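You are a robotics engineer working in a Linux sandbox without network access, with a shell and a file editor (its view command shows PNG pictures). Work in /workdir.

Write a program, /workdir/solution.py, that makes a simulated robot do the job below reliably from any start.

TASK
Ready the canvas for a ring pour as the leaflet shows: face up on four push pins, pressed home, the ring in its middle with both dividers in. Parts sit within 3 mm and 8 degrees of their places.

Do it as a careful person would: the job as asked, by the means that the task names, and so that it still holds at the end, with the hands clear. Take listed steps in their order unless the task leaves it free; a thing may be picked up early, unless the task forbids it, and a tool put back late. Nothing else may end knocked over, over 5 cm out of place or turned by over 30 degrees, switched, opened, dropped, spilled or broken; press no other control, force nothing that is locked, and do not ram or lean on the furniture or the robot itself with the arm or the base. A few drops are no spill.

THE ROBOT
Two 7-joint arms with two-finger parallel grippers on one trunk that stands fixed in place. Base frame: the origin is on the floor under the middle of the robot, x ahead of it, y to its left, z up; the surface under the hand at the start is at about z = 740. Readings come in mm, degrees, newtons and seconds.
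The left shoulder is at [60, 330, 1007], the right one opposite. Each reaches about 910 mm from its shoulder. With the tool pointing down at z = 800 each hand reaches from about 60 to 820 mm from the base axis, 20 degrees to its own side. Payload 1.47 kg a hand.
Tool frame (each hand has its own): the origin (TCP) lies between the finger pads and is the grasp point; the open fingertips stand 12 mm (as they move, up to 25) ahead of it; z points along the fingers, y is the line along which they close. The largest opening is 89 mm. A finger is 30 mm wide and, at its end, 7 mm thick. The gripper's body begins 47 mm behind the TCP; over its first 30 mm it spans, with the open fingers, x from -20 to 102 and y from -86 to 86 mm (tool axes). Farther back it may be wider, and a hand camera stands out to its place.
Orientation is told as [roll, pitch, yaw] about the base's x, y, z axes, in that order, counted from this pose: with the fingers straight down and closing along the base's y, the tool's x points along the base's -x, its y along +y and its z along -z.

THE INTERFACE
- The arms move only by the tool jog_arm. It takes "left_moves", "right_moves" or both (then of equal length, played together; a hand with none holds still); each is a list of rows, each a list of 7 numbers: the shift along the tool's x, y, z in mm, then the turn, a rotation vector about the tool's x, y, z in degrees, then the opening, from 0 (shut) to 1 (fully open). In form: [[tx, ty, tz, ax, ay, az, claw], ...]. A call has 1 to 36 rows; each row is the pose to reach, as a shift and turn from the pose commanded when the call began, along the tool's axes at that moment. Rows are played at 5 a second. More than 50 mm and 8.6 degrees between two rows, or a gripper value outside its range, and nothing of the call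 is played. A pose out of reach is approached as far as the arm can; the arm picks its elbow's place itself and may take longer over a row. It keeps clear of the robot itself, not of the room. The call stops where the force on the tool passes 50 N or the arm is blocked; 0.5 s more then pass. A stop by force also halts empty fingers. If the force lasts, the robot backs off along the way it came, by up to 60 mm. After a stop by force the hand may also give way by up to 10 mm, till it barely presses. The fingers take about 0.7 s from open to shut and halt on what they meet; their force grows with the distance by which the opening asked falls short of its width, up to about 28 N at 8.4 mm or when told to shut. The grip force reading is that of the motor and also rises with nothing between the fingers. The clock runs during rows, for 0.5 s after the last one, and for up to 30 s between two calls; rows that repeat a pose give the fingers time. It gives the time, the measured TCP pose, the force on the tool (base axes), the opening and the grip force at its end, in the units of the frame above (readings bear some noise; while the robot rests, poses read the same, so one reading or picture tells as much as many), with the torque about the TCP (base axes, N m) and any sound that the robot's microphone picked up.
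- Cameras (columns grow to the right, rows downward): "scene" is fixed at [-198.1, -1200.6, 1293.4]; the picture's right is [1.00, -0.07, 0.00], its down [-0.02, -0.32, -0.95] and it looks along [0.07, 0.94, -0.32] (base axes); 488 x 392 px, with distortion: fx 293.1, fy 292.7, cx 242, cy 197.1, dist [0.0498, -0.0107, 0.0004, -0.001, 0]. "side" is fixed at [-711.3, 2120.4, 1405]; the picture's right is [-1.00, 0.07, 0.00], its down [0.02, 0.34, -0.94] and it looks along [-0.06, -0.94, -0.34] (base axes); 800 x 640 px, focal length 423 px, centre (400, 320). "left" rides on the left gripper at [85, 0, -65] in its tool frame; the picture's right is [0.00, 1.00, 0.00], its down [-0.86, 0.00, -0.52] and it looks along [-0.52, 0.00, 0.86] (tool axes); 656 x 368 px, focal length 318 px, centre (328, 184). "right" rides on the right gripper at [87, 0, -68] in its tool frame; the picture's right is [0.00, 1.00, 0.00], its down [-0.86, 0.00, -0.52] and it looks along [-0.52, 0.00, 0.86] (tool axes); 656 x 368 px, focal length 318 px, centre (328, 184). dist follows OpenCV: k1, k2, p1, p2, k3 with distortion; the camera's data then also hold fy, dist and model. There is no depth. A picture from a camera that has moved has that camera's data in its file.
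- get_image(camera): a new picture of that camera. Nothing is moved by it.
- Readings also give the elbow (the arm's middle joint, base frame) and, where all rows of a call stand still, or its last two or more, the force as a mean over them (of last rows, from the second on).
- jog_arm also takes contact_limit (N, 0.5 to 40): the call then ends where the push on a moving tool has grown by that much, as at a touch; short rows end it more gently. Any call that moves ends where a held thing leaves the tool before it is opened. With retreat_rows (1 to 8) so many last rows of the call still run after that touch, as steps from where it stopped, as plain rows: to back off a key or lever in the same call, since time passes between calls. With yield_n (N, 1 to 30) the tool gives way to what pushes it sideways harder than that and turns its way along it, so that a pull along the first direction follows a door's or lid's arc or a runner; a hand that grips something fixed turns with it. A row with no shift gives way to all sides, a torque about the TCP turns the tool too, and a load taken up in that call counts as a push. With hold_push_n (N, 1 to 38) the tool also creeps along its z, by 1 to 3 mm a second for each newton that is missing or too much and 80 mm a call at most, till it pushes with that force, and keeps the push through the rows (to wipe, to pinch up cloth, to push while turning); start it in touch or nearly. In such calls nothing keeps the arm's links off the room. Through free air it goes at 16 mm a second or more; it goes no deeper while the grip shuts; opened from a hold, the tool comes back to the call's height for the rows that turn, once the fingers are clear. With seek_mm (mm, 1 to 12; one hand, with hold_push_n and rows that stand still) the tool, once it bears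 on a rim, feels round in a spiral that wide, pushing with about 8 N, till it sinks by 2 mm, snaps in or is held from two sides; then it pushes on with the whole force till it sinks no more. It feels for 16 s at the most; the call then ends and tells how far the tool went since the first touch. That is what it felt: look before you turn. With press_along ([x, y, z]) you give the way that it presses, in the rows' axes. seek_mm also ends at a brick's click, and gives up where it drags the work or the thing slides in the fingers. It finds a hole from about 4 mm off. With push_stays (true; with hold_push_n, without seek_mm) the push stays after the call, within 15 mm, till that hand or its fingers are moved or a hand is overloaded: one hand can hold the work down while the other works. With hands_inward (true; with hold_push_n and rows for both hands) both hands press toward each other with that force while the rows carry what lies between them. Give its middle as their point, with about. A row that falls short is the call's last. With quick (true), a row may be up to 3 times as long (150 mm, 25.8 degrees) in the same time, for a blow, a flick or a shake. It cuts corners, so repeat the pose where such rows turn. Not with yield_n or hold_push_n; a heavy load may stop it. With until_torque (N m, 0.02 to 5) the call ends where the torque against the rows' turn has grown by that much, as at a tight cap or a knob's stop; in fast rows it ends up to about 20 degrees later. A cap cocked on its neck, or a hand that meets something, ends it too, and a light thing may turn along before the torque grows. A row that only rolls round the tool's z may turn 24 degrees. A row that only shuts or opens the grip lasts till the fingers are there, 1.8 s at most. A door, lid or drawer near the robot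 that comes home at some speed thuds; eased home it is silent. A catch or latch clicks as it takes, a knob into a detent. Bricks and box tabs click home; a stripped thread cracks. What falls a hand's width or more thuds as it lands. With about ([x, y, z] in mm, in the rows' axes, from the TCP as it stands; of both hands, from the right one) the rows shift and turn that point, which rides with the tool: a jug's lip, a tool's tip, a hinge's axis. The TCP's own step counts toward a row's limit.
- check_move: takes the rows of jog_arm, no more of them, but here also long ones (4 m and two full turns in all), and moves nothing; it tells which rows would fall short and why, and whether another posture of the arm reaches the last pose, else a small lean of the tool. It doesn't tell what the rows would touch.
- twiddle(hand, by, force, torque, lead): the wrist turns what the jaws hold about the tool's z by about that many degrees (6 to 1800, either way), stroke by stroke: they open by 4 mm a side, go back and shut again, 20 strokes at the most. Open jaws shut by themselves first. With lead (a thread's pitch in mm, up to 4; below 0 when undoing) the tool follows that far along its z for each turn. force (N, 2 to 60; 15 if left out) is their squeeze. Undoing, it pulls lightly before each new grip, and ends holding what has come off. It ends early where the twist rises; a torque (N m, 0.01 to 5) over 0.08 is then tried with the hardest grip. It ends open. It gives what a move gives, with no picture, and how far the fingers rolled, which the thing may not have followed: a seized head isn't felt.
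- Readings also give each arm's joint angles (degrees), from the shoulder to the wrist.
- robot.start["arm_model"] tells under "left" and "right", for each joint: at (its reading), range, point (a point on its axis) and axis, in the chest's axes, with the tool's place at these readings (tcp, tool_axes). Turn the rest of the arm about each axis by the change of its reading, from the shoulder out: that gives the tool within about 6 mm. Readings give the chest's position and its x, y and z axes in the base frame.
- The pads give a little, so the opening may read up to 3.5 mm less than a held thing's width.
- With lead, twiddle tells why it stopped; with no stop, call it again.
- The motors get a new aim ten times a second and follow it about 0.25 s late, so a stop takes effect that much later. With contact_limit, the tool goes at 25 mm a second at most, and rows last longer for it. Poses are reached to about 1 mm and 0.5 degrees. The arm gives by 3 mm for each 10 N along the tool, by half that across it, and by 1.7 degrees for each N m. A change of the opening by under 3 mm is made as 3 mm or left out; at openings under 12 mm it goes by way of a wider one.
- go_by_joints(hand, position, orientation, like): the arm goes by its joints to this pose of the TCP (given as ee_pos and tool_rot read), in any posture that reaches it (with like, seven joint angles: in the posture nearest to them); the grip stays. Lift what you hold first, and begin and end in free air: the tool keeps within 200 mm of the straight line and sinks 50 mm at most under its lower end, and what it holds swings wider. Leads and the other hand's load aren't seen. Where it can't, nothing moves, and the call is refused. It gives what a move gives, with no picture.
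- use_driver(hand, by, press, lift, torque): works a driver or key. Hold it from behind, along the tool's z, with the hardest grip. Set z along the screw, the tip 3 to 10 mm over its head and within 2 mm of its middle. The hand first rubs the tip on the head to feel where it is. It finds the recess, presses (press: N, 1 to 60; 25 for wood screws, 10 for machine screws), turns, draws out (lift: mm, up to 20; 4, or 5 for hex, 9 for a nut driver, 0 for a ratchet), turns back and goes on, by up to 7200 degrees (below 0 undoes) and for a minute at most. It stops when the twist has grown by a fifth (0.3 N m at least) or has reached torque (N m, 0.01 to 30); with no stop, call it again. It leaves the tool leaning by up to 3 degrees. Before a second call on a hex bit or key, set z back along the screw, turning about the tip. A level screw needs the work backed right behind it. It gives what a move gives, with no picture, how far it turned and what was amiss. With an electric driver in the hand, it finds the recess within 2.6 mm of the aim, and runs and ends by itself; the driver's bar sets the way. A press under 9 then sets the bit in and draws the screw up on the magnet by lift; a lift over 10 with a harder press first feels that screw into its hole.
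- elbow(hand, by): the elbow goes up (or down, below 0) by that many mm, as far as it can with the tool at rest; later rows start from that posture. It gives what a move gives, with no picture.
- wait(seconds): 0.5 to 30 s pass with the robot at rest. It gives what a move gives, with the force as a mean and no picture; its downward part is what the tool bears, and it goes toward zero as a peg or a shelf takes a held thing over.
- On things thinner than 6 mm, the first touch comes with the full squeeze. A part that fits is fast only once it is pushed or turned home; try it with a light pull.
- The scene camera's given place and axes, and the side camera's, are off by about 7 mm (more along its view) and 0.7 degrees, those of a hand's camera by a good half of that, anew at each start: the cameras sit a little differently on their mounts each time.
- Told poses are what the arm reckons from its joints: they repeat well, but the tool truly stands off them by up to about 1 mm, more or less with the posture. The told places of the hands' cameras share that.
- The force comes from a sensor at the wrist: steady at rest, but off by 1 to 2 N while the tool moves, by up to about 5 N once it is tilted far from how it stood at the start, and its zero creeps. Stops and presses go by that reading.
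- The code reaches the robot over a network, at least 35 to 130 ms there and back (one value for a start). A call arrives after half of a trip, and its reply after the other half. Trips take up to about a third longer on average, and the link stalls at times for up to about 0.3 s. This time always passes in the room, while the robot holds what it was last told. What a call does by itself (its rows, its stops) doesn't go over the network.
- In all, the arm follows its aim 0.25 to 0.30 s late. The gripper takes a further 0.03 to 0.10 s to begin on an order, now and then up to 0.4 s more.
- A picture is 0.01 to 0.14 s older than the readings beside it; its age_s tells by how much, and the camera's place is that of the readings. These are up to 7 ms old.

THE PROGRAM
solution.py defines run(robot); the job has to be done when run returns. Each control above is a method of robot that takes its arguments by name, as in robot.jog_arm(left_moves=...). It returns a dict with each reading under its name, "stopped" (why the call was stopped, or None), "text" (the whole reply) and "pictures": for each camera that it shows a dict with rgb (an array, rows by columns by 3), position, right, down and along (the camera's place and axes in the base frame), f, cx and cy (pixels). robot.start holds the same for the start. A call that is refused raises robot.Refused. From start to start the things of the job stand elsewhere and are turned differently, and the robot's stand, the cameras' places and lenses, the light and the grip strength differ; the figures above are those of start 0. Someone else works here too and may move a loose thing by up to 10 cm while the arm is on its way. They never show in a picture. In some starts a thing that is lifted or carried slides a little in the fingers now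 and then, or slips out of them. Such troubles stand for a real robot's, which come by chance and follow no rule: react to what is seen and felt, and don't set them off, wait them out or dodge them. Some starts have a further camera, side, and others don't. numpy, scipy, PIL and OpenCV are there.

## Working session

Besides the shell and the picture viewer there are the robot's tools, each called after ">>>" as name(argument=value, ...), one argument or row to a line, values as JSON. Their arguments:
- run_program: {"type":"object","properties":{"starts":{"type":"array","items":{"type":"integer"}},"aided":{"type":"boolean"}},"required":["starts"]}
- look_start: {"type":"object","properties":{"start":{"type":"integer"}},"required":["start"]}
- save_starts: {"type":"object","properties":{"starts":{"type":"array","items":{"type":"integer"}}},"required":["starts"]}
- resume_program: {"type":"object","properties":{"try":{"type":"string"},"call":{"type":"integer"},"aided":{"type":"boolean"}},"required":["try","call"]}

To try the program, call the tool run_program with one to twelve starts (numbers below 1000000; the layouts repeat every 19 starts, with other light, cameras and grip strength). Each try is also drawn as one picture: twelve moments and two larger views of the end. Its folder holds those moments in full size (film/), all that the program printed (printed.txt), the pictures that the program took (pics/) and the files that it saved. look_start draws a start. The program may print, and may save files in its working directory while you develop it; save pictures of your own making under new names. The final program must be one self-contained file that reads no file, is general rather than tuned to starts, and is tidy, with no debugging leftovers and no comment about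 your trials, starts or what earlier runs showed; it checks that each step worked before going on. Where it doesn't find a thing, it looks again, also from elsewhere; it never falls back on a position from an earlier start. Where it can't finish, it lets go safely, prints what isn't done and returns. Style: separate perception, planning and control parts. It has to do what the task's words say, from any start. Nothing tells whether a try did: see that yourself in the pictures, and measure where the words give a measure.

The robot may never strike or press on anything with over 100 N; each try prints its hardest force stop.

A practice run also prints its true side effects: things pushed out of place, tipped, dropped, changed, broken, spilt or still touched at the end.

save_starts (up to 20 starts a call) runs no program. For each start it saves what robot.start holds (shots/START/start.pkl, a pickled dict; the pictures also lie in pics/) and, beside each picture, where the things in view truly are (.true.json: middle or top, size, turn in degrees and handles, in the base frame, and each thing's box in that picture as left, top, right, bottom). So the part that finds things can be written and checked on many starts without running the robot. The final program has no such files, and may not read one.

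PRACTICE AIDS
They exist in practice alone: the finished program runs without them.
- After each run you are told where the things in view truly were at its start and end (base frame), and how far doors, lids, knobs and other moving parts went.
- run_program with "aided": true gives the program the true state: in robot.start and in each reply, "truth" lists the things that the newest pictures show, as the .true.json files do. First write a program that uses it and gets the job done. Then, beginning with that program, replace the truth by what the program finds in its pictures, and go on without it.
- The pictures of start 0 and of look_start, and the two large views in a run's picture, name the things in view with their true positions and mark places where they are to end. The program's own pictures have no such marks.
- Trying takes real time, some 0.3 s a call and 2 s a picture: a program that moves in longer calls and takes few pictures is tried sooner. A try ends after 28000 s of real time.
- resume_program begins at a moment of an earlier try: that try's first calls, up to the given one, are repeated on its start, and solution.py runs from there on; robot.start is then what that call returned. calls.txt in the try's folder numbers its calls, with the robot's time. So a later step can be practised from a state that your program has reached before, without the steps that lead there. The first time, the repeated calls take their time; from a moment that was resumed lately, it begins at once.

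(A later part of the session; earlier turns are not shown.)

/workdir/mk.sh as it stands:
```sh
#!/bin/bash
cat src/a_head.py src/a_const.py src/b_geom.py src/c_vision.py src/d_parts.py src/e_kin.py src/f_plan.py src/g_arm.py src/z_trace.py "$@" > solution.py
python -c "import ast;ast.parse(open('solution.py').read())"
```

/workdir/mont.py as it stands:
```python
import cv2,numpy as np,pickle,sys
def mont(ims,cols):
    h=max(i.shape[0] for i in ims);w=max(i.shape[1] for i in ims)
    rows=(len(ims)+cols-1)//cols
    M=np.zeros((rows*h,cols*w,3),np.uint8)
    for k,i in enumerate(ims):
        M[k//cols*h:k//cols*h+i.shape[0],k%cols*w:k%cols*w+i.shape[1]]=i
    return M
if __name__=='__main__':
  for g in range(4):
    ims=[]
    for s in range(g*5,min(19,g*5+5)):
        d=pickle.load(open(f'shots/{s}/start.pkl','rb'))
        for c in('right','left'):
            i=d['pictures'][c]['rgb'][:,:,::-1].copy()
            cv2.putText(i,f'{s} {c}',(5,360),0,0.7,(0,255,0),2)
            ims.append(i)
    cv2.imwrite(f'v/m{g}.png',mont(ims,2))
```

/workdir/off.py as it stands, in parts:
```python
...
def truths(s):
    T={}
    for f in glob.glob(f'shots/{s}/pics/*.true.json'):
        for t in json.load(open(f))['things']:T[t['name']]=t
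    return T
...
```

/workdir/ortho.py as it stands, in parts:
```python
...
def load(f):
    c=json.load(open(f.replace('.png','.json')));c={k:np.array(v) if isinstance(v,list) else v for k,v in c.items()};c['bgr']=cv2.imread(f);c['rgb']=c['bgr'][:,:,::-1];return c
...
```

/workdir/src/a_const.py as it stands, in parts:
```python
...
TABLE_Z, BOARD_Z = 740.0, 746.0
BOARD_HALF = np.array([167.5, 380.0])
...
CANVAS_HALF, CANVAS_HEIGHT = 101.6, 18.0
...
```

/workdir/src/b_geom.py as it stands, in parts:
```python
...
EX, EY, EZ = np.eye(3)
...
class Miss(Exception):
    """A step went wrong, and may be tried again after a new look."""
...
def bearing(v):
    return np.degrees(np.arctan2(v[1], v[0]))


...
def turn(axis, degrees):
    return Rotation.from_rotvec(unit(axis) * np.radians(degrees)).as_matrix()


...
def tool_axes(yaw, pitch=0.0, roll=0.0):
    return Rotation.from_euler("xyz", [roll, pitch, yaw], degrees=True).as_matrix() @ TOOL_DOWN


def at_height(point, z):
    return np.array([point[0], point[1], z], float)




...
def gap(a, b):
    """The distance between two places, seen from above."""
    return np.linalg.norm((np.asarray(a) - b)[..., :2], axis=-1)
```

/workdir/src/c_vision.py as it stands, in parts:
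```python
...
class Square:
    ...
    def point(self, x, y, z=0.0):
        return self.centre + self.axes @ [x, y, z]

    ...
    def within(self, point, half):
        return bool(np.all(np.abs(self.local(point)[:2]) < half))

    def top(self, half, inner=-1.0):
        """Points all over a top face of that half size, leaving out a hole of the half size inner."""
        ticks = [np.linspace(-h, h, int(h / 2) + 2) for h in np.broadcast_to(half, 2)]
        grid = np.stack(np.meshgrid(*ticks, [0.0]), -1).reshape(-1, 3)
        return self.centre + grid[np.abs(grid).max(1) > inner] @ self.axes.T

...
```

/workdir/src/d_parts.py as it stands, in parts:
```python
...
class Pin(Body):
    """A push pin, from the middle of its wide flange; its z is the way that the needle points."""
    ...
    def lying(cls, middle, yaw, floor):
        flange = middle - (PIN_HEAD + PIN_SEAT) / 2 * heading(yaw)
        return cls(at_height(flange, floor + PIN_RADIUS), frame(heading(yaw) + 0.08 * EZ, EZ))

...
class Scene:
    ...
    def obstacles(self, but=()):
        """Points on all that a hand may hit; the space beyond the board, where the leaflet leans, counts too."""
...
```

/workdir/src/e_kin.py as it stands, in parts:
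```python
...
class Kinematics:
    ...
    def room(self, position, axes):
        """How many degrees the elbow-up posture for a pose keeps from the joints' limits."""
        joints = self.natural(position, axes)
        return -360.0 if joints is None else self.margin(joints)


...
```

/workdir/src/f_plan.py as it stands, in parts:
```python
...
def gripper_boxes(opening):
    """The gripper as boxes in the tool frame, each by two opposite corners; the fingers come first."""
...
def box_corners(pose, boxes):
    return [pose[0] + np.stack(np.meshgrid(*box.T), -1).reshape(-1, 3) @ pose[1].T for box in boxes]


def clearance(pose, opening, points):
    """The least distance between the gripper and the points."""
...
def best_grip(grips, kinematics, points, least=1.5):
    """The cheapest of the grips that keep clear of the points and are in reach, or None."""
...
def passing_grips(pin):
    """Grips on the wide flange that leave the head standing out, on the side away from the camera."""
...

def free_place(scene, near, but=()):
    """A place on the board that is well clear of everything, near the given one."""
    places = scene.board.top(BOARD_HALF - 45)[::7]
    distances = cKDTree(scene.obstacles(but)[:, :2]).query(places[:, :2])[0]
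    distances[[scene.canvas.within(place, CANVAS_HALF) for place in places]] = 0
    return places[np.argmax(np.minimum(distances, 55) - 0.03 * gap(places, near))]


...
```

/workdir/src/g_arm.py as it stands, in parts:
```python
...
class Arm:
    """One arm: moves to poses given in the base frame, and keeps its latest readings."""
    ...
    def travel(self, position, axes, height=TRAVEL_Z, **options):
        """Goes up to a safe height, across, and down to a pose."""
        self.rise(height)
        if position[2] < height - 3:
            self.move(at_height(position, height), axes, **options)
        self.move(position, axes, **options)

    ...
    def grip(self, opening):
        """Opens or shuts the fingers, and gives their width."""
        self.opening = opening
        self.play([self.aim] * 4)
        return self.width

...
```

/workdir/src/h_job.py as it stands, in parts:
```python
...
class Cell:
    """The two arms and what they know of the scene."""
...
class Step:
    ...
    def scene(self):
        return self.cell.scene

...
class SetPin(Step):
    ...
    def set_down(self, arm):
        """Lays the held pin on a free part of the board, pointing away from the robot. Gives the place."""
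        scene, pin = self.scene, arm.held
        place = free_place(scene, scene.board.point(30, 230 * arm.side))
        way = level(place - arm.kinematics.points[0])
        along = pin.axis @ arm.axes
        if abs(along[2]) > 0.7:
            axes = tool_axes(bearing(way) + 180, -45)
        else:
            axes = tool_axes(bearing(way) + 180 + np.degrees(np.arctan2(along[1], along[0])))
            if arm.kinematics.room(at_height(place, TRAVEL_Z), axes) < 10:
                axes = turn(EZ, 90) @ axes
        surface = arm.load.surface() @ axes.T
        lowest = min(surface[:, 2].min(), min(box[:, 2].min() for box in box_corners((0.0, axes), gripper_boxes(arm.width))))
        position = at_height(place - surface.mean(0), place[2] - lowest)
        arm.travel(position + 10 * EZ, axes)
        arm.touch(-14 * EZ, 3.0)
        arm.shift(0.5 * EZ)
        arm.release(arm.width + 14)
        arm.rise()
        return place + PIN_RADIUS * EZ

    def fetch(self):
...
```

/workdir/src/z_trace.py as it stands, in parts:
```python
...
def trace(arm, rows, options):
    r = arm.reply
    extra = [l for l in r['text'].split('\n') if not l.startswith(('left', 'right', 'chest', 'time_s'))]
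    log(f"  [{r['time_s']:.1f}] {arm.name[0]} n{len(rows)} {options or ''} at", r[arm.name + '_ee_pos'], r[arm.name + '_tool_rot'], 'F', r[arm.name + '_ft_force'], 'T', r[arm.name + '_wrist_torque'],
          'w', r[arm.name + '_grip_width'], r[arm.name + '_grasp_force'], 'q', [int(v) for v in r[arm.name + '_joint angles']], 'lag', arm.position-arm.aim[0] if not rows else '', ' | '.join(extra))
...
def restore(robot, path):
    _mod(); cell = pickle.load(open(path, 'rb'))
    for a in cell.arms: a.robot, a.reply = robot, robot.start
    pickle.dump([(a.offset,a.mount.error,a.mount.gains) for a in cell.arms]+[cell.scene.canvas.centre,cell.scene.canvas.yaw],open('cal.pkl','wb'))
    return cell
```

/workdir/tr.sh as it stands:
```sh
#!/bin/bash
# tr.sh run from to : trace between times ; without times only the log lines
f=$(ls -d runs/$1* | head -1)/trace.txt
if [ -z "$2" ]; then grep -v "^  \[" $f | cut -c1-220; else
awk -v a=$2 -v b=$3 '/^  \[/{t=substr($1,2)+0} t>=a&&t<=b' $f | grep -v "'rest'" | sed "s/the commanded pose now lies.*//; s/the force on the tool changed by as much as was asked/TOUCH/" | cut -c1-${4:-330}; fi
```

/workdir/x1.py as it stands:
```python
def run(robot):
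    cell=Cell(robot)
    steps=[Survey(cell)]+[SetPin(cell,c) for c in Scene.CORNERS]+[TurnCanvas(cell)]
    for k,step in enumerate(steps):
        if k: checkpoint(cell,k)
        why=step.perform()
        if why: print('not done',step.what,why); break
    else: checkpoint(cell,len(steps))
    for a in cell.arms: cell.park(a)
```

>>> run_program(
  starts=[0],
  aided=true,
)

```text
start 0: the program ran to its end; ended at 1215 s after 747 calls; force stops 0; side effects: none; picture: runs/009_start0/film.png
truly, at the start (base frame, mm): primed canvas middle [422.0, -10.0, 755.0], turned -90.0 degrees; pouring ring middle [287.0, -213.0, 769.0], turned 61.0 degrees; pink divider middle [463.0, -200.0, 776.0], turned 0.0 degrees; teal divider middle [463.0, -270.0, 776.0], turned 0.0 degrees; push pin middle [330.0, 211.0, 755.0], turned -171.0 degrees; push pin middle [494.0, 264.0, 755.0], turned 45.0 degrees; push pin middle [484.0, 211.0, 755.0], turned -32.0 degrees; push pin middle [390.0, 345.0, 755.0], turned 27.0 degrees; canvas work board middle [400.0, -10.0, 751.0], turned -90.0 degrees; leaflet middle [697.0, 4.0, 873.0], turned -96.0 degrees
truly, at the end (base frame, mm): primed canvas middle [420.0, -8.0, 755.0], turned -90.0 degrees; pouring ring middle [287.0, -213.0, 769.0], turned 61.0 degrees; pink divider middle [463.0, -200.0, 776.0], turned 0.0 degrees; teal divider middle [463.0, -270.0, 776.0], turned 0.0 degrees; push pin middle [505.0, 220.0, 755.0], turned 98.0 degrees; push pin middle [506.0, -94.0, 770.0], turned 102.0 degrees; teal mailer left inner wall middle [385.0, -681.0, 741.0], turned to 0.0 degrees (shut 90.0, open 0.0); teal mailer left wall top middle [385.0, -715.0, 741.0], turned to 0.0 degrees (shut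 90.0, open 0.0); teal mailer left outer wall middle [385.0, -750.0, 741.0], turned to -0.0 degrees (shut 90.0, open 0.0)
truly, parts that move: teal mailer left inner wall turns from 90 (shut) to 0 (open) degrees: 0 at the start, 0 to 0 on the way, 0 at the end; teal mailer left wall top turns from 90 (shut) to 0 (open) degrees: 0 at the start, 0 to 0 on the way, 0 at the end; teal mailer left outer wall turns from 90 (shut) to 0 (open) degrees: -0 at the start, -0 to -0 on the way, -0 at the end
MISS 549.5 416.9 there is no room to grip a pin
MISS 680.4 558.7 there is no room to grip a pin
MISS 811.3 689.3 there is no room to grip a pin
MISS 940.8 820.1 there is no room to grip a pin
MISS 1071.3 949.8 there is no room to grip a pin
MISS 1200.4 1080.2 there is no room to grip a pin
not done the pin at the near right corner there is no room to grip a pin
```

```bash
cd /workdir; ./tr.sh 009 | head -110
```

```text
calibrated left [422.08 -10.02 763.79] 0.02469919199886258 0.9972222222222222 [  0.1    1.18 -12.75  -0.38  -0.11  -0.14  -0.  ]
calibrated right [421.95 -11.49 763.95] 0.01856594444154664 0.9972222222222222 [ 1.72 -1.26 -3.87 -0.18  0.14 -0.14 -0.  ]
calibrated left [422.08 -10.02 763.78] 0.02163256822020461 0.9944444444444445 [  0.11   1.18 -12.73  -0.38  -0.11  -0.14  -0.  ]
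calibrated right [421.95 -11.49 763.95] 0.02163256822020461 0.9972222222222222 [ 1.72 -1.26 -3.87 -0.18  0.14 -0.14 -0.  ]
block 0.9802651405334473 [402.34 218.83 758.  ] 0.016097717080590643
ring 0.5415856242179871 [ 288.4  -213.17  792.  ]
pink [ 462.32 -201.51  806.01] 0.774820960309325
teal [ 462.04 -270.37  805.99] 0.9302854564068613
CHECKPOINT 1 104.7
frame [422.01 -11.58 764.  ] -0.0693432284108245 0.8194444444444444
spots [array([389.18, 348.78, 755.45]), array([488.8 , 214.2 , 755.45]), array([491.4 , 267.15, 755.45]), array([326.91, 215.24, 755.45])]
pin [390.65 339.55 754.55] [ 0.08 -0.99  0.09] 0.83
block [402.17 217.1  758.  ] -0.40781474226765596 0.24305555555555555
passing grip 30.0 0.0
last look 0.930114209651947 [-0.04  0.42  0.34]
held left [-10.37  -0.6   16.26] [ 1.   -0.04 -0.08] change [-0.36 -0.63 -1.21] [-0.48 -0.59 -2.46] 0.76
depth 12.943101162304009
frame [421.85 -11.1  764.  ] 0.15142280522855117 0.5763888888888888
held right [-0.01  0.79 33.71] [ 0.01 -0.    1.  ] change [0.49 0.89 0.46] [-0.05  0.44  2.6 ] 0.72
tip off [0.02 0.32 3.  ]
pressed 12.6 10.205996632989127 True
CHECKPOINT 2 209.7
frame [421.53 -11.56 764.  ] 0.20309896476883288 0.8472222222222222
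spots [array([488.43, 213.77, 755.45]), array([490.96, 268.04, 755.45]), array([327.69, 214.79, 755.45])]
pin [480.42 207.82 756.52] [-0.79 -0.6   0.1 ] 0.89
pin [495.8  259.17 755.77] [ 0.39 -0.91  0.1 ] 0.93
block [402.62 219.6  758.  ] 0.08232280281692231 0.8611111111111112
passing grip 27.0 1.4000000000000001
last look 0.9250400066375732 [-0.67 -0.51 -0.67]
held left [-8.83 -0.74 19.36] [ 1.    0.01 -0.08] change [-0.37 -0.6   1.36] [18.1  -1.06 -1.49] 0.81
depth 12.280645572415844
frame [421.42 -10.31 764.  ] 0.19857120470063608 0.5416666666666666
held right [ 0.2   1.04 35.  ] [0.   0.02 1.  ] change [-0.19  0.31  1.35] [-0.89  0.54 -0.1 ] 0.81
tip off [-0.59 -0.03  2.28]
pressed 12.200000000000001 9.91565446575521 True
CHECKPOINT 3 312.2
frame [420.22 -10.54 764.  ] 0.03526121244549576 0.7777777777777778
spots [array([491.06, 267.65, 755.45]), array([327.34, 213.84, 755.45])]
pin [495.5  259.46 754.13] [ 0.39 -0.91  0.09] 0.9
block [402.44 219.08 758.  ] 0.06610476977422643 0.8819444444444444
passing grip 30.0 0.0
last look 0.9161244630813599 [0.34 0.6  0.35]
held left [-10.45  -0.38  15.84] [ 1.    0.04 -0.08] change [-0.28 -0.32 -1.55] [30.94  0.13 -1.14] 0.73
depth 13.0
frame [419.73  -9.5  764.  ] 0.141207006233386 0.5208333333333334
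held right [ 0.47  0.55 33.78] [0.04 0.01 1.  ] change [1.   0.26 0.92] [-1.01  2.83 -2.28] 0.77
tip off [ 0.33 -0.46  1.93]
pressed 14.2 10.073518740127838 True
CHECKPOINT 4 410.4
frame [419.94 -10.16 764.  ] 0.15246585493499049 0.8194444444444444
spots [array([327.52, 214.83, 755.45])]
pin [332.42 206.05 755.26] [ 0.5  -0.86  0.11] 0.93
block [402.7  219.28 758.  ] 0.12670621927007691 0.8125
shifting grip 32.0 18.9 0.6000000000000001 [18.93  0.01 -9.91]
last look 0.9336674213409424 [0.23 0.63 0.28]
pin [508.42 218.57 755.26] [ 0.97 -0.23  0.07] 0.92
block [402.37 219.57 758.  ] 0.1654647645931763 0.9652777777777778
shifting grip 32.0 18.9 0.0 [18.11 -1.33 -4.75]
last look 0.9288162589073181 [-0.  0.  0.]
pin [511.54 224.27 755.19] [ 0.98 -0.19  0.08] 0.9
block [402.44 219.44 758.  ] 0.12120109518719195 0.9652777777777778
shifting grip 32.0 18.9 0.6000000000000001 [ 18.59   1.08 -10.6 ]
last look 0.9314674735069275 [ 0.1  0.5 -0. ]
pin [509.23 218.85 753.75] [ 0.98 -0.2   0.08] 0.93
block [402.36 219.73 758.  ] 0.09459915644459607 0.9652777777777778
MISS there is no room to grip a pin
frame [419.87  -9.67 764.  ] 0.18913673321524657 0.8055555555555556
spots [array([500.22, 219.38, 755.45])]
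pin [509.29 218.77 753.66] [ 0.98 -0.21  0.08] 0.88
block [402.52 219.61 758.  ] 0.10975444607918865 0.9652777777777778
shifting grip 32.0 18.9 0.0 [18.18  0.34 -4.49]
last look 0.9322808980941772 [-0.41  0.09  0.3 ]
pin [509.74 216.65 754.7 ] [ 0.97 -0.23  0.08] 0.81
block [402.64 219.56 758.  ] 0.13834120032590733 0.9652777777777778
shifting grip 32.0 18.9 0.6000000000000001 [ 18.58   1.36 -10.59]
last look 0.9260144233703613 [-0.29  0.59  0.28]
pin [510.15 218.17 754.11] [ 0.97 -0.22  0.08] 0.84
block [402.45 219.43 758.  ] 0.10919468039335255 0.9722222222222222
shifting grip 32.0 18.9 0.6000000000000001 [ 18.65   0.19 -10.51]
last look 0.9289163947105408 [-0.3   0.59  0.28]
pin [509.91 217.81 754.23] [ 0.97 -0.24  0.07] 0.88
block [402.62 219.54 758.  ] 0.10131265263720461 0.9652777777777778
MISS there is no room to grip a pin
frame [419.76 -10.02 764.  ] 0.2113737281655259 0.7916666666666666
spots [array([500.53, 219.07, 755.45])]
pin [509.72 217.65 754.34] [ 0.97 -0.24  0.08] 0.91
block [402.39 219.35 758.  ] 0.11391518966542935 0.9652777777777778
shifting grip 32.0 18.9 0.6000000000000001 [ 18.66   0.48 -10.49]
last look 0.9313560724258423 [-0.29  0.59  0.28]
pin [509.22 218.4  753.96] [ 0.97 -0.24  0.08] 0.91
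block [402.51 219.75 758.  ] 0.08967897061769432 0.9652777777777778
shifting grip 32.0 18.9 0.0 [18.17  0.45 -4.57]
last look 0.932373583316803 [0. 0. 0.]
pin [509.7  217.76 754.56] [ 0.96 -0.27  0.08] 0.87
block [402.5  219.49 758.  ] 0.1268470192030009 0.9652777777777778
shifting grip 32.0 18.9 0.6000000000000001 [ 18.59   1.37 -10.57]
last look 0.9283413290977478 [ 0.14  0.49 -0.  ]
pin [510.   219.41 754.61] [ 0.97 -0.22  0.08] 0.93
block [402.53 219.5  758.  ] 0.14405965955905245 0.9652777777777778
MISS there is no room to grip a pin
frame [419.82  -9.74 764.  ] 0.12581460129183406 0.8055555555555556
spots [array([501.26, 221.41, 755.45])]
pin [510.05 219.38 754.93] [ 0.97 -0.23  0.08] 0.91
block [402.53 219.54 758.  ] 0.04961610306090415 0.9583333333333334
shifting grip 32.0 18.9 0.6000000000000001 [ 18.65   0.2  -10.51]
last look 0.931595504283905 [ 0.11  0.5  -0.  ]
pin [510.82 218.52 754.08] [ 0.97 -0.24  0.08] 0.91
block [402.55 219.49 758.  ] 0.09962132573083143 0.9652777777777778
shifting grip 32.0 18.9 0.6000000000000001 [ 18.67   0.64 -10.45]
last look 0.9302263259887695 [-0.41  0.1   0.28]
```

View /workdir/runs/009_start0/film.png

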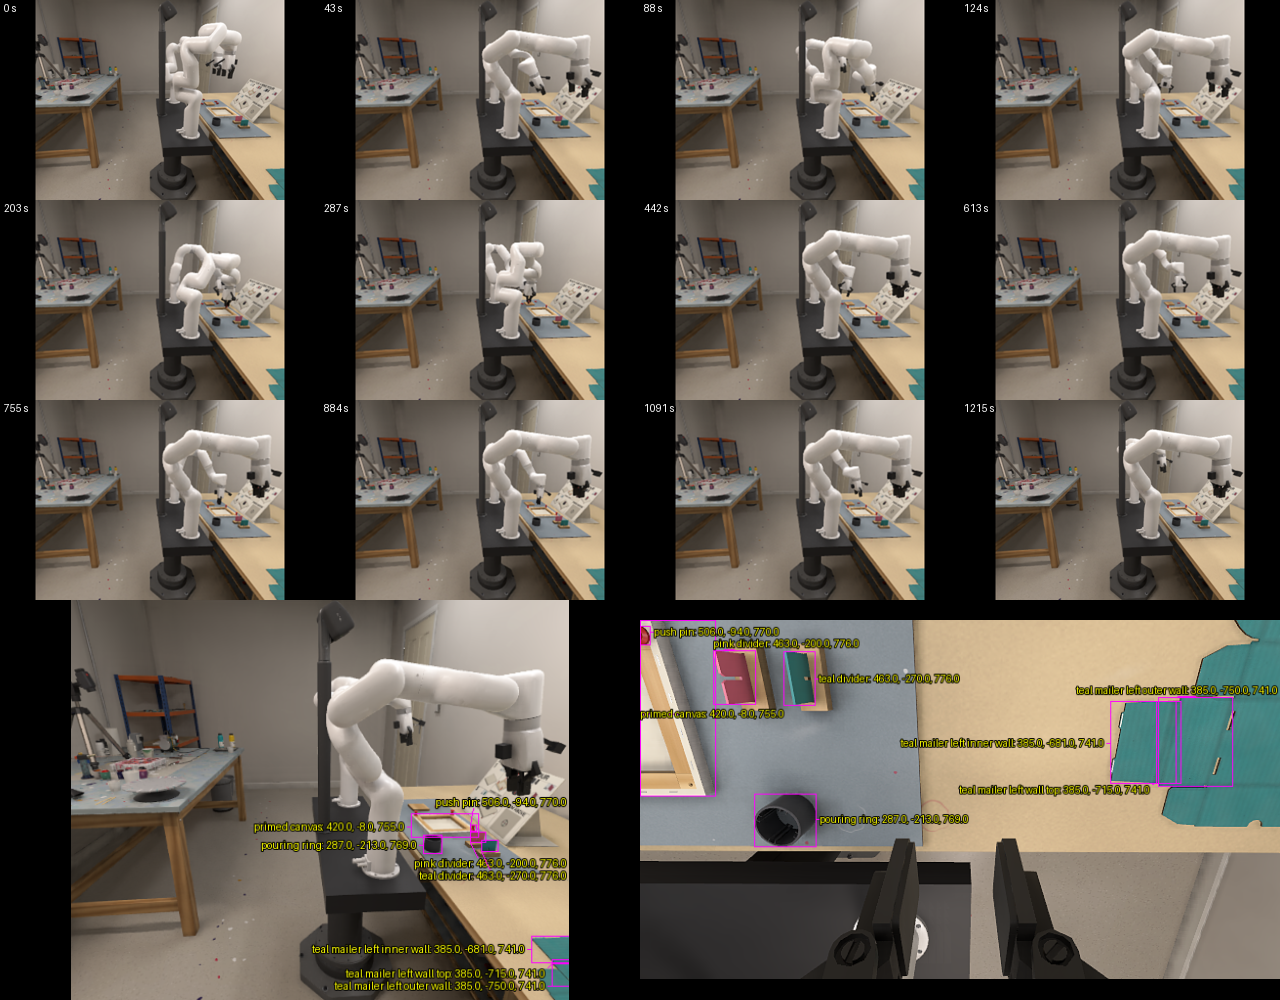

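```bash
cd /workdir; cat > t13.py <<'E'
from off import *
for s in range(19):
    T=truths(s); b=T['canvas work board']['centre']; l=T.get('leaflet')
    if l is None: print(s,[n for n in T]); continue
    c=np.array(l['centre'])-b; a=l['yaw']+90
    ends=[c[:2]+turn(EZ,a)[:2,:2]@[-l['size'][1]/2,k*l['size'][0]/2] for k in (-1,1)]
    print(s,c,l['size'],l['yaw'],ends)
E
python t13.py
```

```text
0 [297.  14. 122.] [420.0, 193.0, 265.0] -96.0 [array([ 179.08, -184.76]), array([222.98, 232.94])]
1 [316. -38. 122.] [420.0, 193.0, 265.0] -100.0 [array([ 184.5 , -228.05]), array([257.43, 185.57])]
2 [307.  -4. 122.] [420.0, 193.0, 265.0] -81.0 [array([ 244.54, -226.51]), array([178.84, 188.32])]
3 [290. 139. 122.] [420.0, 193.0, 265.0] -90.0 [array([193.5, -71. ]), array([193.5, 349. ])]
4 ['primed canvas', 'pouring ring', 'pink divider', 'teal divider', 'push pin', 'canvas work board']
5 ['primed canvas', 'pouring ring', 'pink divider', 'teal divider', 'push pin', 'canvas work board']
6 [309.  27. 122.] [420.0, 193.0, 265.0] -96.0 [array([ 191.08, -171.76]), array([234.98, 245.94])]
7 [312. -23. 122.] [420.0, 193.0, 265.0] -96.0 [array([ 194.08, -221.76]), array([237.98, 195.94])]
8 [327.  19. 122.] [420.0, 193.0, 265.0] -92.0 [array([ 223.23, -187.5 ]), array([237.89, 232.24])]
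9 [321. -37. 122.] [420.0, 193.0, 265.0] -78.0 [array([ 270.27, -262.47]), array([182.95, 148.35])]
10 [310. -72. 122.] [420.0, 193.0, 265.0] -97.0 [array([ 188.63, -268.67]), array([239.81, 148.2 ])]
11 [306. -15. 122.] [420.0, 193.0, 265.0] -87.0 [array([ 220.62, -229.76]), array([198.64, 189.66])]
12 [298. -74. 122.] [420.0, 193.0, 265.0] -94.0 [array([ 187.09, -276.76]), array([216.38, 142.22])]
13 [312. -64. 122.] [420.0, 193.0, 265.0] -93.0 [array([ 204.64, -268.66]), array([226.62, 150.76])]
14 [327.  -2. 122.] [420.0, 193.0, 265.0] -83.0 [array([ 256.81, -222.2 ]), array([205.63, 194.67])]
15 [324.  -1. 122.] [420.0, 193.0, 265.0] -95.0 [array([ 209.56, -201.79]), array([246.17, 216.61])]
16 [299. -87. 122.] [420.0, 193.0, 265.0] -95.0 [array([ 184.56, -287.79]), array([221.17, 130.61])]
17 [308. -11. 122.] [420.0, 193.0, 265.0] -86.0 [array([ 226.38, -227.22]), array([197.09, 191.76])]
18 ['primed canvas', 'pouring ring', 'pink divider', 'teal divider', 'push pin', 'canvas work board']
```

```bash
cd /workdir; python - <<'E'
s=open('src/f_plan.py').read()
a=s.index('def free_place('); b=s.index('# ====',a)
s=s[:a]+'''def free_places(scene, near, points):
    """Places on the board, the best first: well clear of the points and near the given place."""
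    places = scene.board.top(BOARD_HALF - 45).reshape(-1, 3)
    places = places[np.unique(np.round(places / 30), axis=0, return_index=True)[1]]
    distances = cKDTree(points[:, :2]).query(places[:, :2])[0]
    distances[[scene.canvas.within(place, CANVAS_HALF) for place in places]] = 0
    return places[np.argsort(0.03 * gap(places, near) - np.minimum(distances, 50))][:20]


def laying_pose(arm, picker, scene):
    """A pose in which the arm's pin lies on the board, ready for the picker's passing grip. Gives it and the place."""
    points, along = scene.obstacles(), arm.load.axis
    corners = np.concatenate(box_corners(Arm.HOME, gripper_boxes(arm.width)))
    for place in free_places(scene, scene.board.point(30, 230 * arm.side), points):
        for way in (-90, -45, 0, 45):
            if abs(along[2]) > 0.7:
                axes = tool_axes(way + 180, -45)
            else:
                axes = tool_axes(way + 180 + bearing(along))
            surface = arm.load.surface() @ axes.T
            lowest = min(surface[:, 2].min(), (corners @ axes.T)[:, 2].min())
            pose = at_height(place - surface.mean(0), place[2] - lowest), axes
            if (clearance(pose, arm.width + 14, points) > 10 and arm.kinematics.room(*pose) > 10
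                    and best_grip(passing_grips(Pin.lying(place, way, BOARD_Z)), picker.kinematics, points, least=10)):
                return pose, place + PIN_RADIUS * EZ
    raise Miss("there is no room to lay a pin down")


'''+s[b:]
s=s.replace("places = scene.board.top(BOARD_HALF - 45).reshape(-1, 3)","places = scene.board.top(BOARD_HALF - 45)")
open('src/f_plan.py','w').write(s)
s=open('src/h_job.py').read()
a=s.index('        """Lays the held pin on a free'); b=s.index('        arm.travel(position + 10 * EZ')
s=s[:a]+'''        """Lays the held pin on a free part of the board, and gives the place."""
        (position, axes), place = laying_pose(arm, self.left, self.scene)
'''+s[b:]
s=s.replace("        return place + PIN_RADIUS * EZ\n","        return place\n")
open('src/h_job.py','w').write(s)
E
cat > ck.sh <<'E'
#!/bin/bash
# ck.sh run name : call number of a checkpoint
d=$(ls -d runs/$1* | head -1); t=$(grep "CHECKPOINT $2 " $d/trace.txt | awk '{print $3}'); grep " $t s wait" $d/calls.txt
E
chmod +x ck.sh; ./ck.sh 009 4
cat > mkr.sh <<'E'
#!/bin/bash
# mkr.sh run checkpoint [last step] : build a solution that resumes there
d=$(ls -d /workdir/runs/$1* | head -1)
sed "s#cell=Cell(robot)#cell=restore(robot,'$d/ck_$2.pkl')#; s#for k,step in enumerate(steps):#for k,step in list(enumerate(steps))[$2:${3:-99}]:#" x1.py > xr.py
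./mk.sh src/h_job.py xr.py; basename $d; ./ck.sh $1 $2
E
chmod +x mkr.sh; ./mkr.sh 009 4
```

```text
254 410.4 s wait
009_start0
254 410.4 s wait
```

>>> resume_program(
  try="009_start0",
  call=254,
  aided=true,
)

```text
start 0: the program ran to its end; ended at 658 s after 131 calls; force stops 0; side effects: none; picture: runs/010_start0/film.png
truly, at the start (base frame, mm): primed canvas middle [422.0, -10.0, 755.0], turned -90.0 degrees; pouring ring middle [287.0, -213.0, 769.0], turned 61.0 degrees; pink divider middle [463.0, -200.0, 776.0], turned 0.0 degrees; teal divider middle [463.0, -270.0, 776.0], turned 0.0 degrees; push pin middle [330.0, 211.0, 755.0], turned -171.0 degrees; push pin middle [494.0, 264.0, 755.0], turned 45.0 degrees; push pin middle [484.0, 211.0, 755.0], turned -32.0 degrees; push pin middle [390.0, 345.0, 755.0], turned 27.0 degrees; canvas work board middle [400.0, -10.0, 751.0], turned -90.0 degrees; leaflet middle [697.0, 4.0, 873.0], turned -96.0 degrees
truly, at the end (base frame, mm): primed canvas middle [422.0, -19.0, 777.0], turned -90.0 degrees; pouring ring middle [287.0, -213.0, 769.0], turned 61.0 degrees; pink divider middle [463.0, -200.0, 776.0], turned 0.0 degrees; teal divider middle [463.0, -270.0, 776.0], turned 0.0 degrees; push pin middle [508.0, -105.0, 762.0], turned 101.0 degrees; push pin middle [336.0, -106.0, 762.0], turned 78.0 degrees; push pin middle [508.0, 67.0, 762.0], turned 78.0 degrees; push pin middle [335.0, 67.0, 762.0], turned 80.0 degrees; teal mailer left inner wall middle [385.0, -681.0, 741.0], turned to 0.0 degrees (shut 90.0, open 0.0); teal mailer left wall top middle [385.0, -715.0, 741.0], turned to 0.0 degrees (shut 90.0, open 0.0); teal mailer left outer wall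 middle [385.0, -750.0, 741.0], turned to -0.0 degrees (shut 90.0, open 0.0)
truly, parts that move: teal mailer left inner wall turns from 90 (shut) to 0 (open) degrees: 0 at the start, 0 to 0 on the way, 0 at the end; teal mailer left wall top turns from 90 (shut) to 0 (open) degrees: 0 at the start, 0 to 0 on the way, 0 at the end; teal mailer left outer wall turns from 90 (shut) to 0 (open) degrees: -0 at the start, -0 to -0 on the way, -0 at the end
```

```bash
cd /workdir; ./tr.sh 010; t=$(grep "CHECKPOINT 5" runs/010*/trace.txt | awk '{print $3}'); ./tr.sh 010 $t 700 250; ls runs/010*/pics | grep png | tail -6
```

```text
CHECKPOINT 4 411.6
frame [419.62  -9.8  764.  ] 0.18521749430661527 0.8194444444444444
spots [array([327.51, 214.51, 755.45])]
pin [332.37 206.03 755.16] [ 0.5  -0.86  0.11] 0.94
block [402.6 219.3 758. ] 0.11543320871552303 0.8125
shifting grip 32.0 18.9 0.6000000000000001 [18.9  -0.75 -9.97]
last look 0.9225002527236938 [0.89 0.51 0.  ]
pin [496.4  218.21 755.27] [-0.03 -0.99  0.11] 0.93
block [402.26 219.33 758.  ] 0.09991554226674484 1.0
passing grip 30.0 0.0
last look 0.9252365827560425 [ 0.54 -0.02  0.  ]
held left [-11.21  -0.38  16.88] [ 1.    0.03 -0.09] change [-0.45 -0.39 -0.12] [16.53 -1.17  0.35] 0.76
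depth 13.0
frame [419.49  -8.35 764.  ] 0.21597441000636833 0.4930555555555556
held right [-0.17  0.83 33.54] [0.01 0.   1.  ] change [-0.09  0.56  0.84] [-0.06  0.52 -2.29] 0.75
tip off [ 0.24 -0.56  3.06]
pressed 7.6000000000000005 10.23831523680201 True
CHECKPOINT 5 553.1
canvas False 0.8238486051559448 [419.59  -9.65 764.  ] 0.16840619138989762 0.8888888888888888
frame [418.68  -9.13 764.  ] 0.16462651319385505 0.4305555555555556
canvas False 0.3770165741443634 [653.51 -63.96 764.  ] 0.42064903041906476 0.19444444444444445
canvas True 0.5973323583602905 [421.89 -20.47 786.05] 0.1915486724104038 0.5694444444444444
canvas False 0.3864196240901947 [653.   -55.14 764.  ] 0.20198753615048762 0.2222222222222222
canvas True 0.6773826479911804 [421.65 -19.9  786.05] 0.37497620681040483 0.875
CHECKPOINT 6 655.3
CHECKPOINT 5 553.1
  [554.7] l n5  at [333.5, -2.4, 950.9] [-0.1, -38.3, -90.0] F [-0.8, -0.4, 0.4] T [0.06, -0.13, 0.07] w 88.9 0.1 q [25, -19, 15, 147, 58, 39, 87] lag  
  [559.6] l n21  at [380.3, 420.7, 1059.4] [0.2, 9.6, 180.0] F [-0.6, -0.1, 0.3] T [0.0, -0.12, 0.01] w 88.9 0.0 q [11, -39, -21, 136, -12, 72, -3] lag  
  [561.5] r n6  at [333.7, -95.8, 949.7] [-0.3, -0.3, 89.8] F [0.5, -0.2, -0.4] T [0.04, 0.08, 0.01] w 31.7 0.1 q [19, -21, 19, 140, 8, 60, 123] lag  
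  [566.2] r n20  at [401.2, -11.2, 1074.8] [-0.5, 31.1, 179.9] F [0.1, -0.4, 0.0] T [0.03, -0.01, 0.05] w 88.6 0.0 q [28, -19, 20, 126, -20, 52, 59] lag  
canvas False 0.8238486051559448 [419.59  -9.65 764.  ] 0.16840619138989762 0.8888888888888888
  [570.0] r n8  at [419.9, -97.5, 880.1] [-0.4, 0.2, -179.7] F [0.4, -0.3, 0.0] T [0.05, 0.05, 0.01] w 88.6 0.1 q [26, -1, 6, 133, 0, 47, 32] lag  
  [571.1] r n2  at [420.7, -96.9, 825.7] [-0.3, 0.2, -179.7] F [0.4, -0.4, 0.0] T [0.06, 0.06, 0.01] w 88.6 0.1 q [25, 5, 6, 136, 0, 37, 33] lag  
frame [418.68  -9.13 764.  ] 0.16462651319385505 0.4305555555555556
  [573.7] r n2  at [420.2, -97.8, 805.2] [0.1, -0.2, -179.7] F [0.6, -0.1, 0.0] T [0.02, 0.09, 0.0] w 48.2 0.0 q [26, 8, 6, 136, -1, 35, 33] lag  
  [574.6] r n1  at [418.8, -97.6, 797.9] [0.2, 0.2, 179.8] F [0.4, -0.3, -0.2] T [0.04, 0.05, 0.01] w 48.2 0.0 q [26, 9, 6, 137, -2, 33, 35] lag  
  [576.9] r n8 {'contact_limit': 4.0} at [419.8, -98.3, 775.0] [0.2, 0.2, 179.8] F [0.3, -0.2, -0.1] T [0.04, 0.05, 0.0] w 48.2 0.0 q [26, 12, 6, 137, -3, 29, 35] lag  
  [578.8] r n4  at [420.4, -98.1, 775.6] [0.1, 0.3, 179.9] F [-0.3, -0.6, 0.1] T [0.18, 0.13, 0.13] w 29.2 27.9 q [26, 12, 6, 137, -3, 29, 35] lag  
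  [580.5] r n5  at [420.5, -98.4, 815.5] [0.4, 0.3, 179.9] F [0.4, -0.2, -1.7] T [-0.1, 0.05, 0.0] w 29.2 28.1 q [25, 6, 6, 136, -2, 36, 34] lag  
  [582.6] r n7  at [423.0, -100.3, 823.9] [-14.9, 0.6, -180.0] F [0.4, 0.0, -1.9] T [-0.12, 0.06, 0.02] w 29.2 27.7 q [20, 2, 8, 142, 25, 29, 6] lag  
  [586.5] l n16  at [421.0, 143.6, 999.6] [75.1, 0.1, -179.7] F [-0.9, -0.3, 0.4] T [0.09, -0.08, 0.12] w 56.2 0.0 q [60, -19, -63, 144, 65, 68, -40] lag  
  [588.2] l n5  at [420.7, 143.5, 867.1] [75.2, 0.2, -179.7] F [-0.8, -0.1, 0.7] T [0.11, -0.07, 0.12] w 56.2 0.1 q [52, 27, -60, 142, 89, 99, -67] lag  
  [592.2] l n10 {'contact_limit': 5.0} at [421.0, 95.0, 854.8] [75.1, 0.2, -179.7] F [-0.6, -0.1, 0.5] T [0.06, -0.06, 0.1] w 56.2 0.1 q [57, 27, -56, 142, 96, 95, -66] lag  
  [594.1] l n4  at [421.0, 95.2, 854.5] [75.0, 0.2, -179.7] F [-0.4, -0.5, 0.5] T [-0.02, -0.11, 0.11] w 18.0 27.8 q [57, 27, -56, 142, 96, 95, -66] lag  
  [596.2] r n4  at [423.0, -100.4, 823.5] [-14.9, 0.5, -180.0] F [0.5, -0.4, -0.1] T [0.07, 0.08, 0.02] w 43.6 0.1 q [20, 3, 8, 142, 25, 29, 6] lag  
  [597.9] r n5  at [422.0, -116.5, 881.2] [-14.9, 0.6, -180.0] F [0.6, -0.2, -0.5] T [0.05, 0.09, 0.02] w 43.6 0.1 q [18, -6, 7, 141, 22, 39, 9] lag  
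  [599.4] r n4  at [422.3, -116.7, 949.8] [-14.9, 0.6, 180.0] F [0.4, -0.4, -0.1] T [0.06, 0.06, 0.01] w 43.6 0.0 q [17, -13, 6, 135, 19, 51, 13] lag  
  [602.5] r n12  at [379.8, -442.3, 1059.0] [-0.2, 10.2, 179.8] F [0.4, -0.2, -0.3] T [0.0, 0.04, 0.01] w 43.6 0.0 q [0, -37, -16, 135, -7, 70, -12] lag  
  [608.6] l n27  at [422.1, -10.2, 974.9] [0.0, -0.2, 179.9] F [-1.1, -0.3, -1.8] T [0.04, -0.21, 0.01] w 18.0 27.5 q [69, 5, -27, 109, 3, 65, 40] lag  
  [615.3] l n30  at [422.2, -10.0, 974.8] [0.2, 0.2, 31.2] F [-0.6, -0.1, -1.9] T [0.02, -0.13, 0.0] w 18.0 27.3 q [58, 5, -16, 109, 1, 65, -106] lag  
  [618.2] l n11  at [422.2, -8.9, 975.8] [-0.1, 0.2, 0.2] F [-0.5, -0.1, -1.4] T [0.0, -0.12, 0.01] w 18.0 27.7 q [56, 4, -14, 109, 1, 65, -137] lag  
  [624.5] l n28  at [422.3, 95.9, 833.6] [-78.1, 0.2, 0.0] F [-0.6, -0.6, -1.4] T [0.24, -0.05, 0.1] w 18.0 27.7 q [97, -94, -113, 145, -30, 24, -175] lag  
  [626.4] l n6  at [421.6, 85.9, 821.2] [-78.1, 0.2, -0.1] F [-0.7, -0.5, -1.2] T [0.24, -0.06, 0.1] w 18.0 27.9 q [97, -99, -116, 144, -40, 24, -170] lag  
  [628.1] l n4  at [421.6, 86.1, 821.1] [-78.0, 0.2, -0.1] F [-0.7, -0.1, -0.8] T [0.0, -0.08, 0.08] w 24.5 0.3 q [97, -99, -116, 144, -40, 24, -170] lag  
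  [632.4] l n18  at [421.5, 76.9, 792.0] [-48.0, 0.3, 0.0] F [-0.8, -0.7, 0.6] T [0.12, -0.12, 0.1] w 51.8 0.0 q [116, -65, -112, 145, -49, 13, -141] lag  
  [634.1] l n5  at [421.4, 90.9, 791.6] [-48.0, 0.3, 0.0] F [-0.9, -0.7, 0.2] T [0.07, -0.13, 0.1] w 51.8 0.1 q [113, -66, -111, 145, -49, 15, -143] lag  
  [636.2] l n7  at [421.8, 135.9, 832.4] [-48.0, 0.2, 0.0] F [-0.8, -0.1, 0.7] T [0.07, -0.13, 0.09] w 51.8 0.1 q [98, -68, -101, 148, -44, 28, -147] lag  
  [638.1] l n6  at [422.0, 136.2, 950.2] [-48.0, 0.2, 0.0] F [-0.9, -0.7, 0.3] T [0.09, -0.13, 0.1] w 51.8 0.2 q [91, -70, -79, 146, -33, 42, -141] lag  
  [644.2] l n27  at [387.7, 371.0, 1040.3] [3.1, 11.9, 148.9] F [-1.4, -0.2, 0.0] T [0.03, -0.24, 0.03] w 51.8 0.0 q [29, -43, -32, 138, -13, 71, -25] lag  
  [646.9] l n10  at [380.7, 420.6, 1060.2] [0.3, 9.9, -179.9] F [-0.9, -0.3, 0.1] T [0.03, -0.19, 0.01] w 51.8 0.1 q [17, -41, -25, 135, -16, 73, 0] lag  
  [649.4] r n0 {'unwind': array([ 43., -18.,   9., 126., -26.,  55.,  64.])} at [400.8, -11.3, 1074.6] [0.1, 31.1, -179.9] F [0.2, 0.1, -0.5] T [-0.04, -0.03, 0.0] w 43.6 0.0 q [41, -17, 10, 125, -25, 54, 63] lag [ 20.86 430.61  14.65] 
canvas False 0.3770165741443634 [653.51 -63.96 764.  ] 0.42064903041906476 0.19444444444444445
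canvas True 0.5973323583602905 [421.89 -20.47 786.05] 0.1915486724104038 0.5694444444444444
  [652.6] r n5  at [401.7, -132.6, 1073.9] [-0.1, 30.8, 179.7] F [0.2, -0.2, -0.8] T [-0.02, -0.04, 0.02] w 88.9 0.1 q [38, -35, 0, 140, -23, 52, 49] lag  
canvas False 0.3864196240901947 [653.   -55.14 764.  ] 0.20198753615048762 0.2222222222222222
canvas True 0.6773826479911804 [421.65 -19.9  786.05] 0.37497620681040483 0.875
CHECKPOINT 6 655.3
  [657.6] r n0 {'unwind': array([-18., -36.,  -3., 136.,   2.,  70., -21.])} at [379.6, -442.4, 1059.8] [0.1, 10.0, 179.8] F [0.0, -0.6, -0.4] T [0.07, -0.01, 0.01] w 88.9 0.0 q [-18, -35, -2, 135, 2, 70, -21] lag [ -21.85 -310.49  -14.86] 
371_left.png
392_right.png
396_right.png
407_left.png
430_right.png
433_right.png
```

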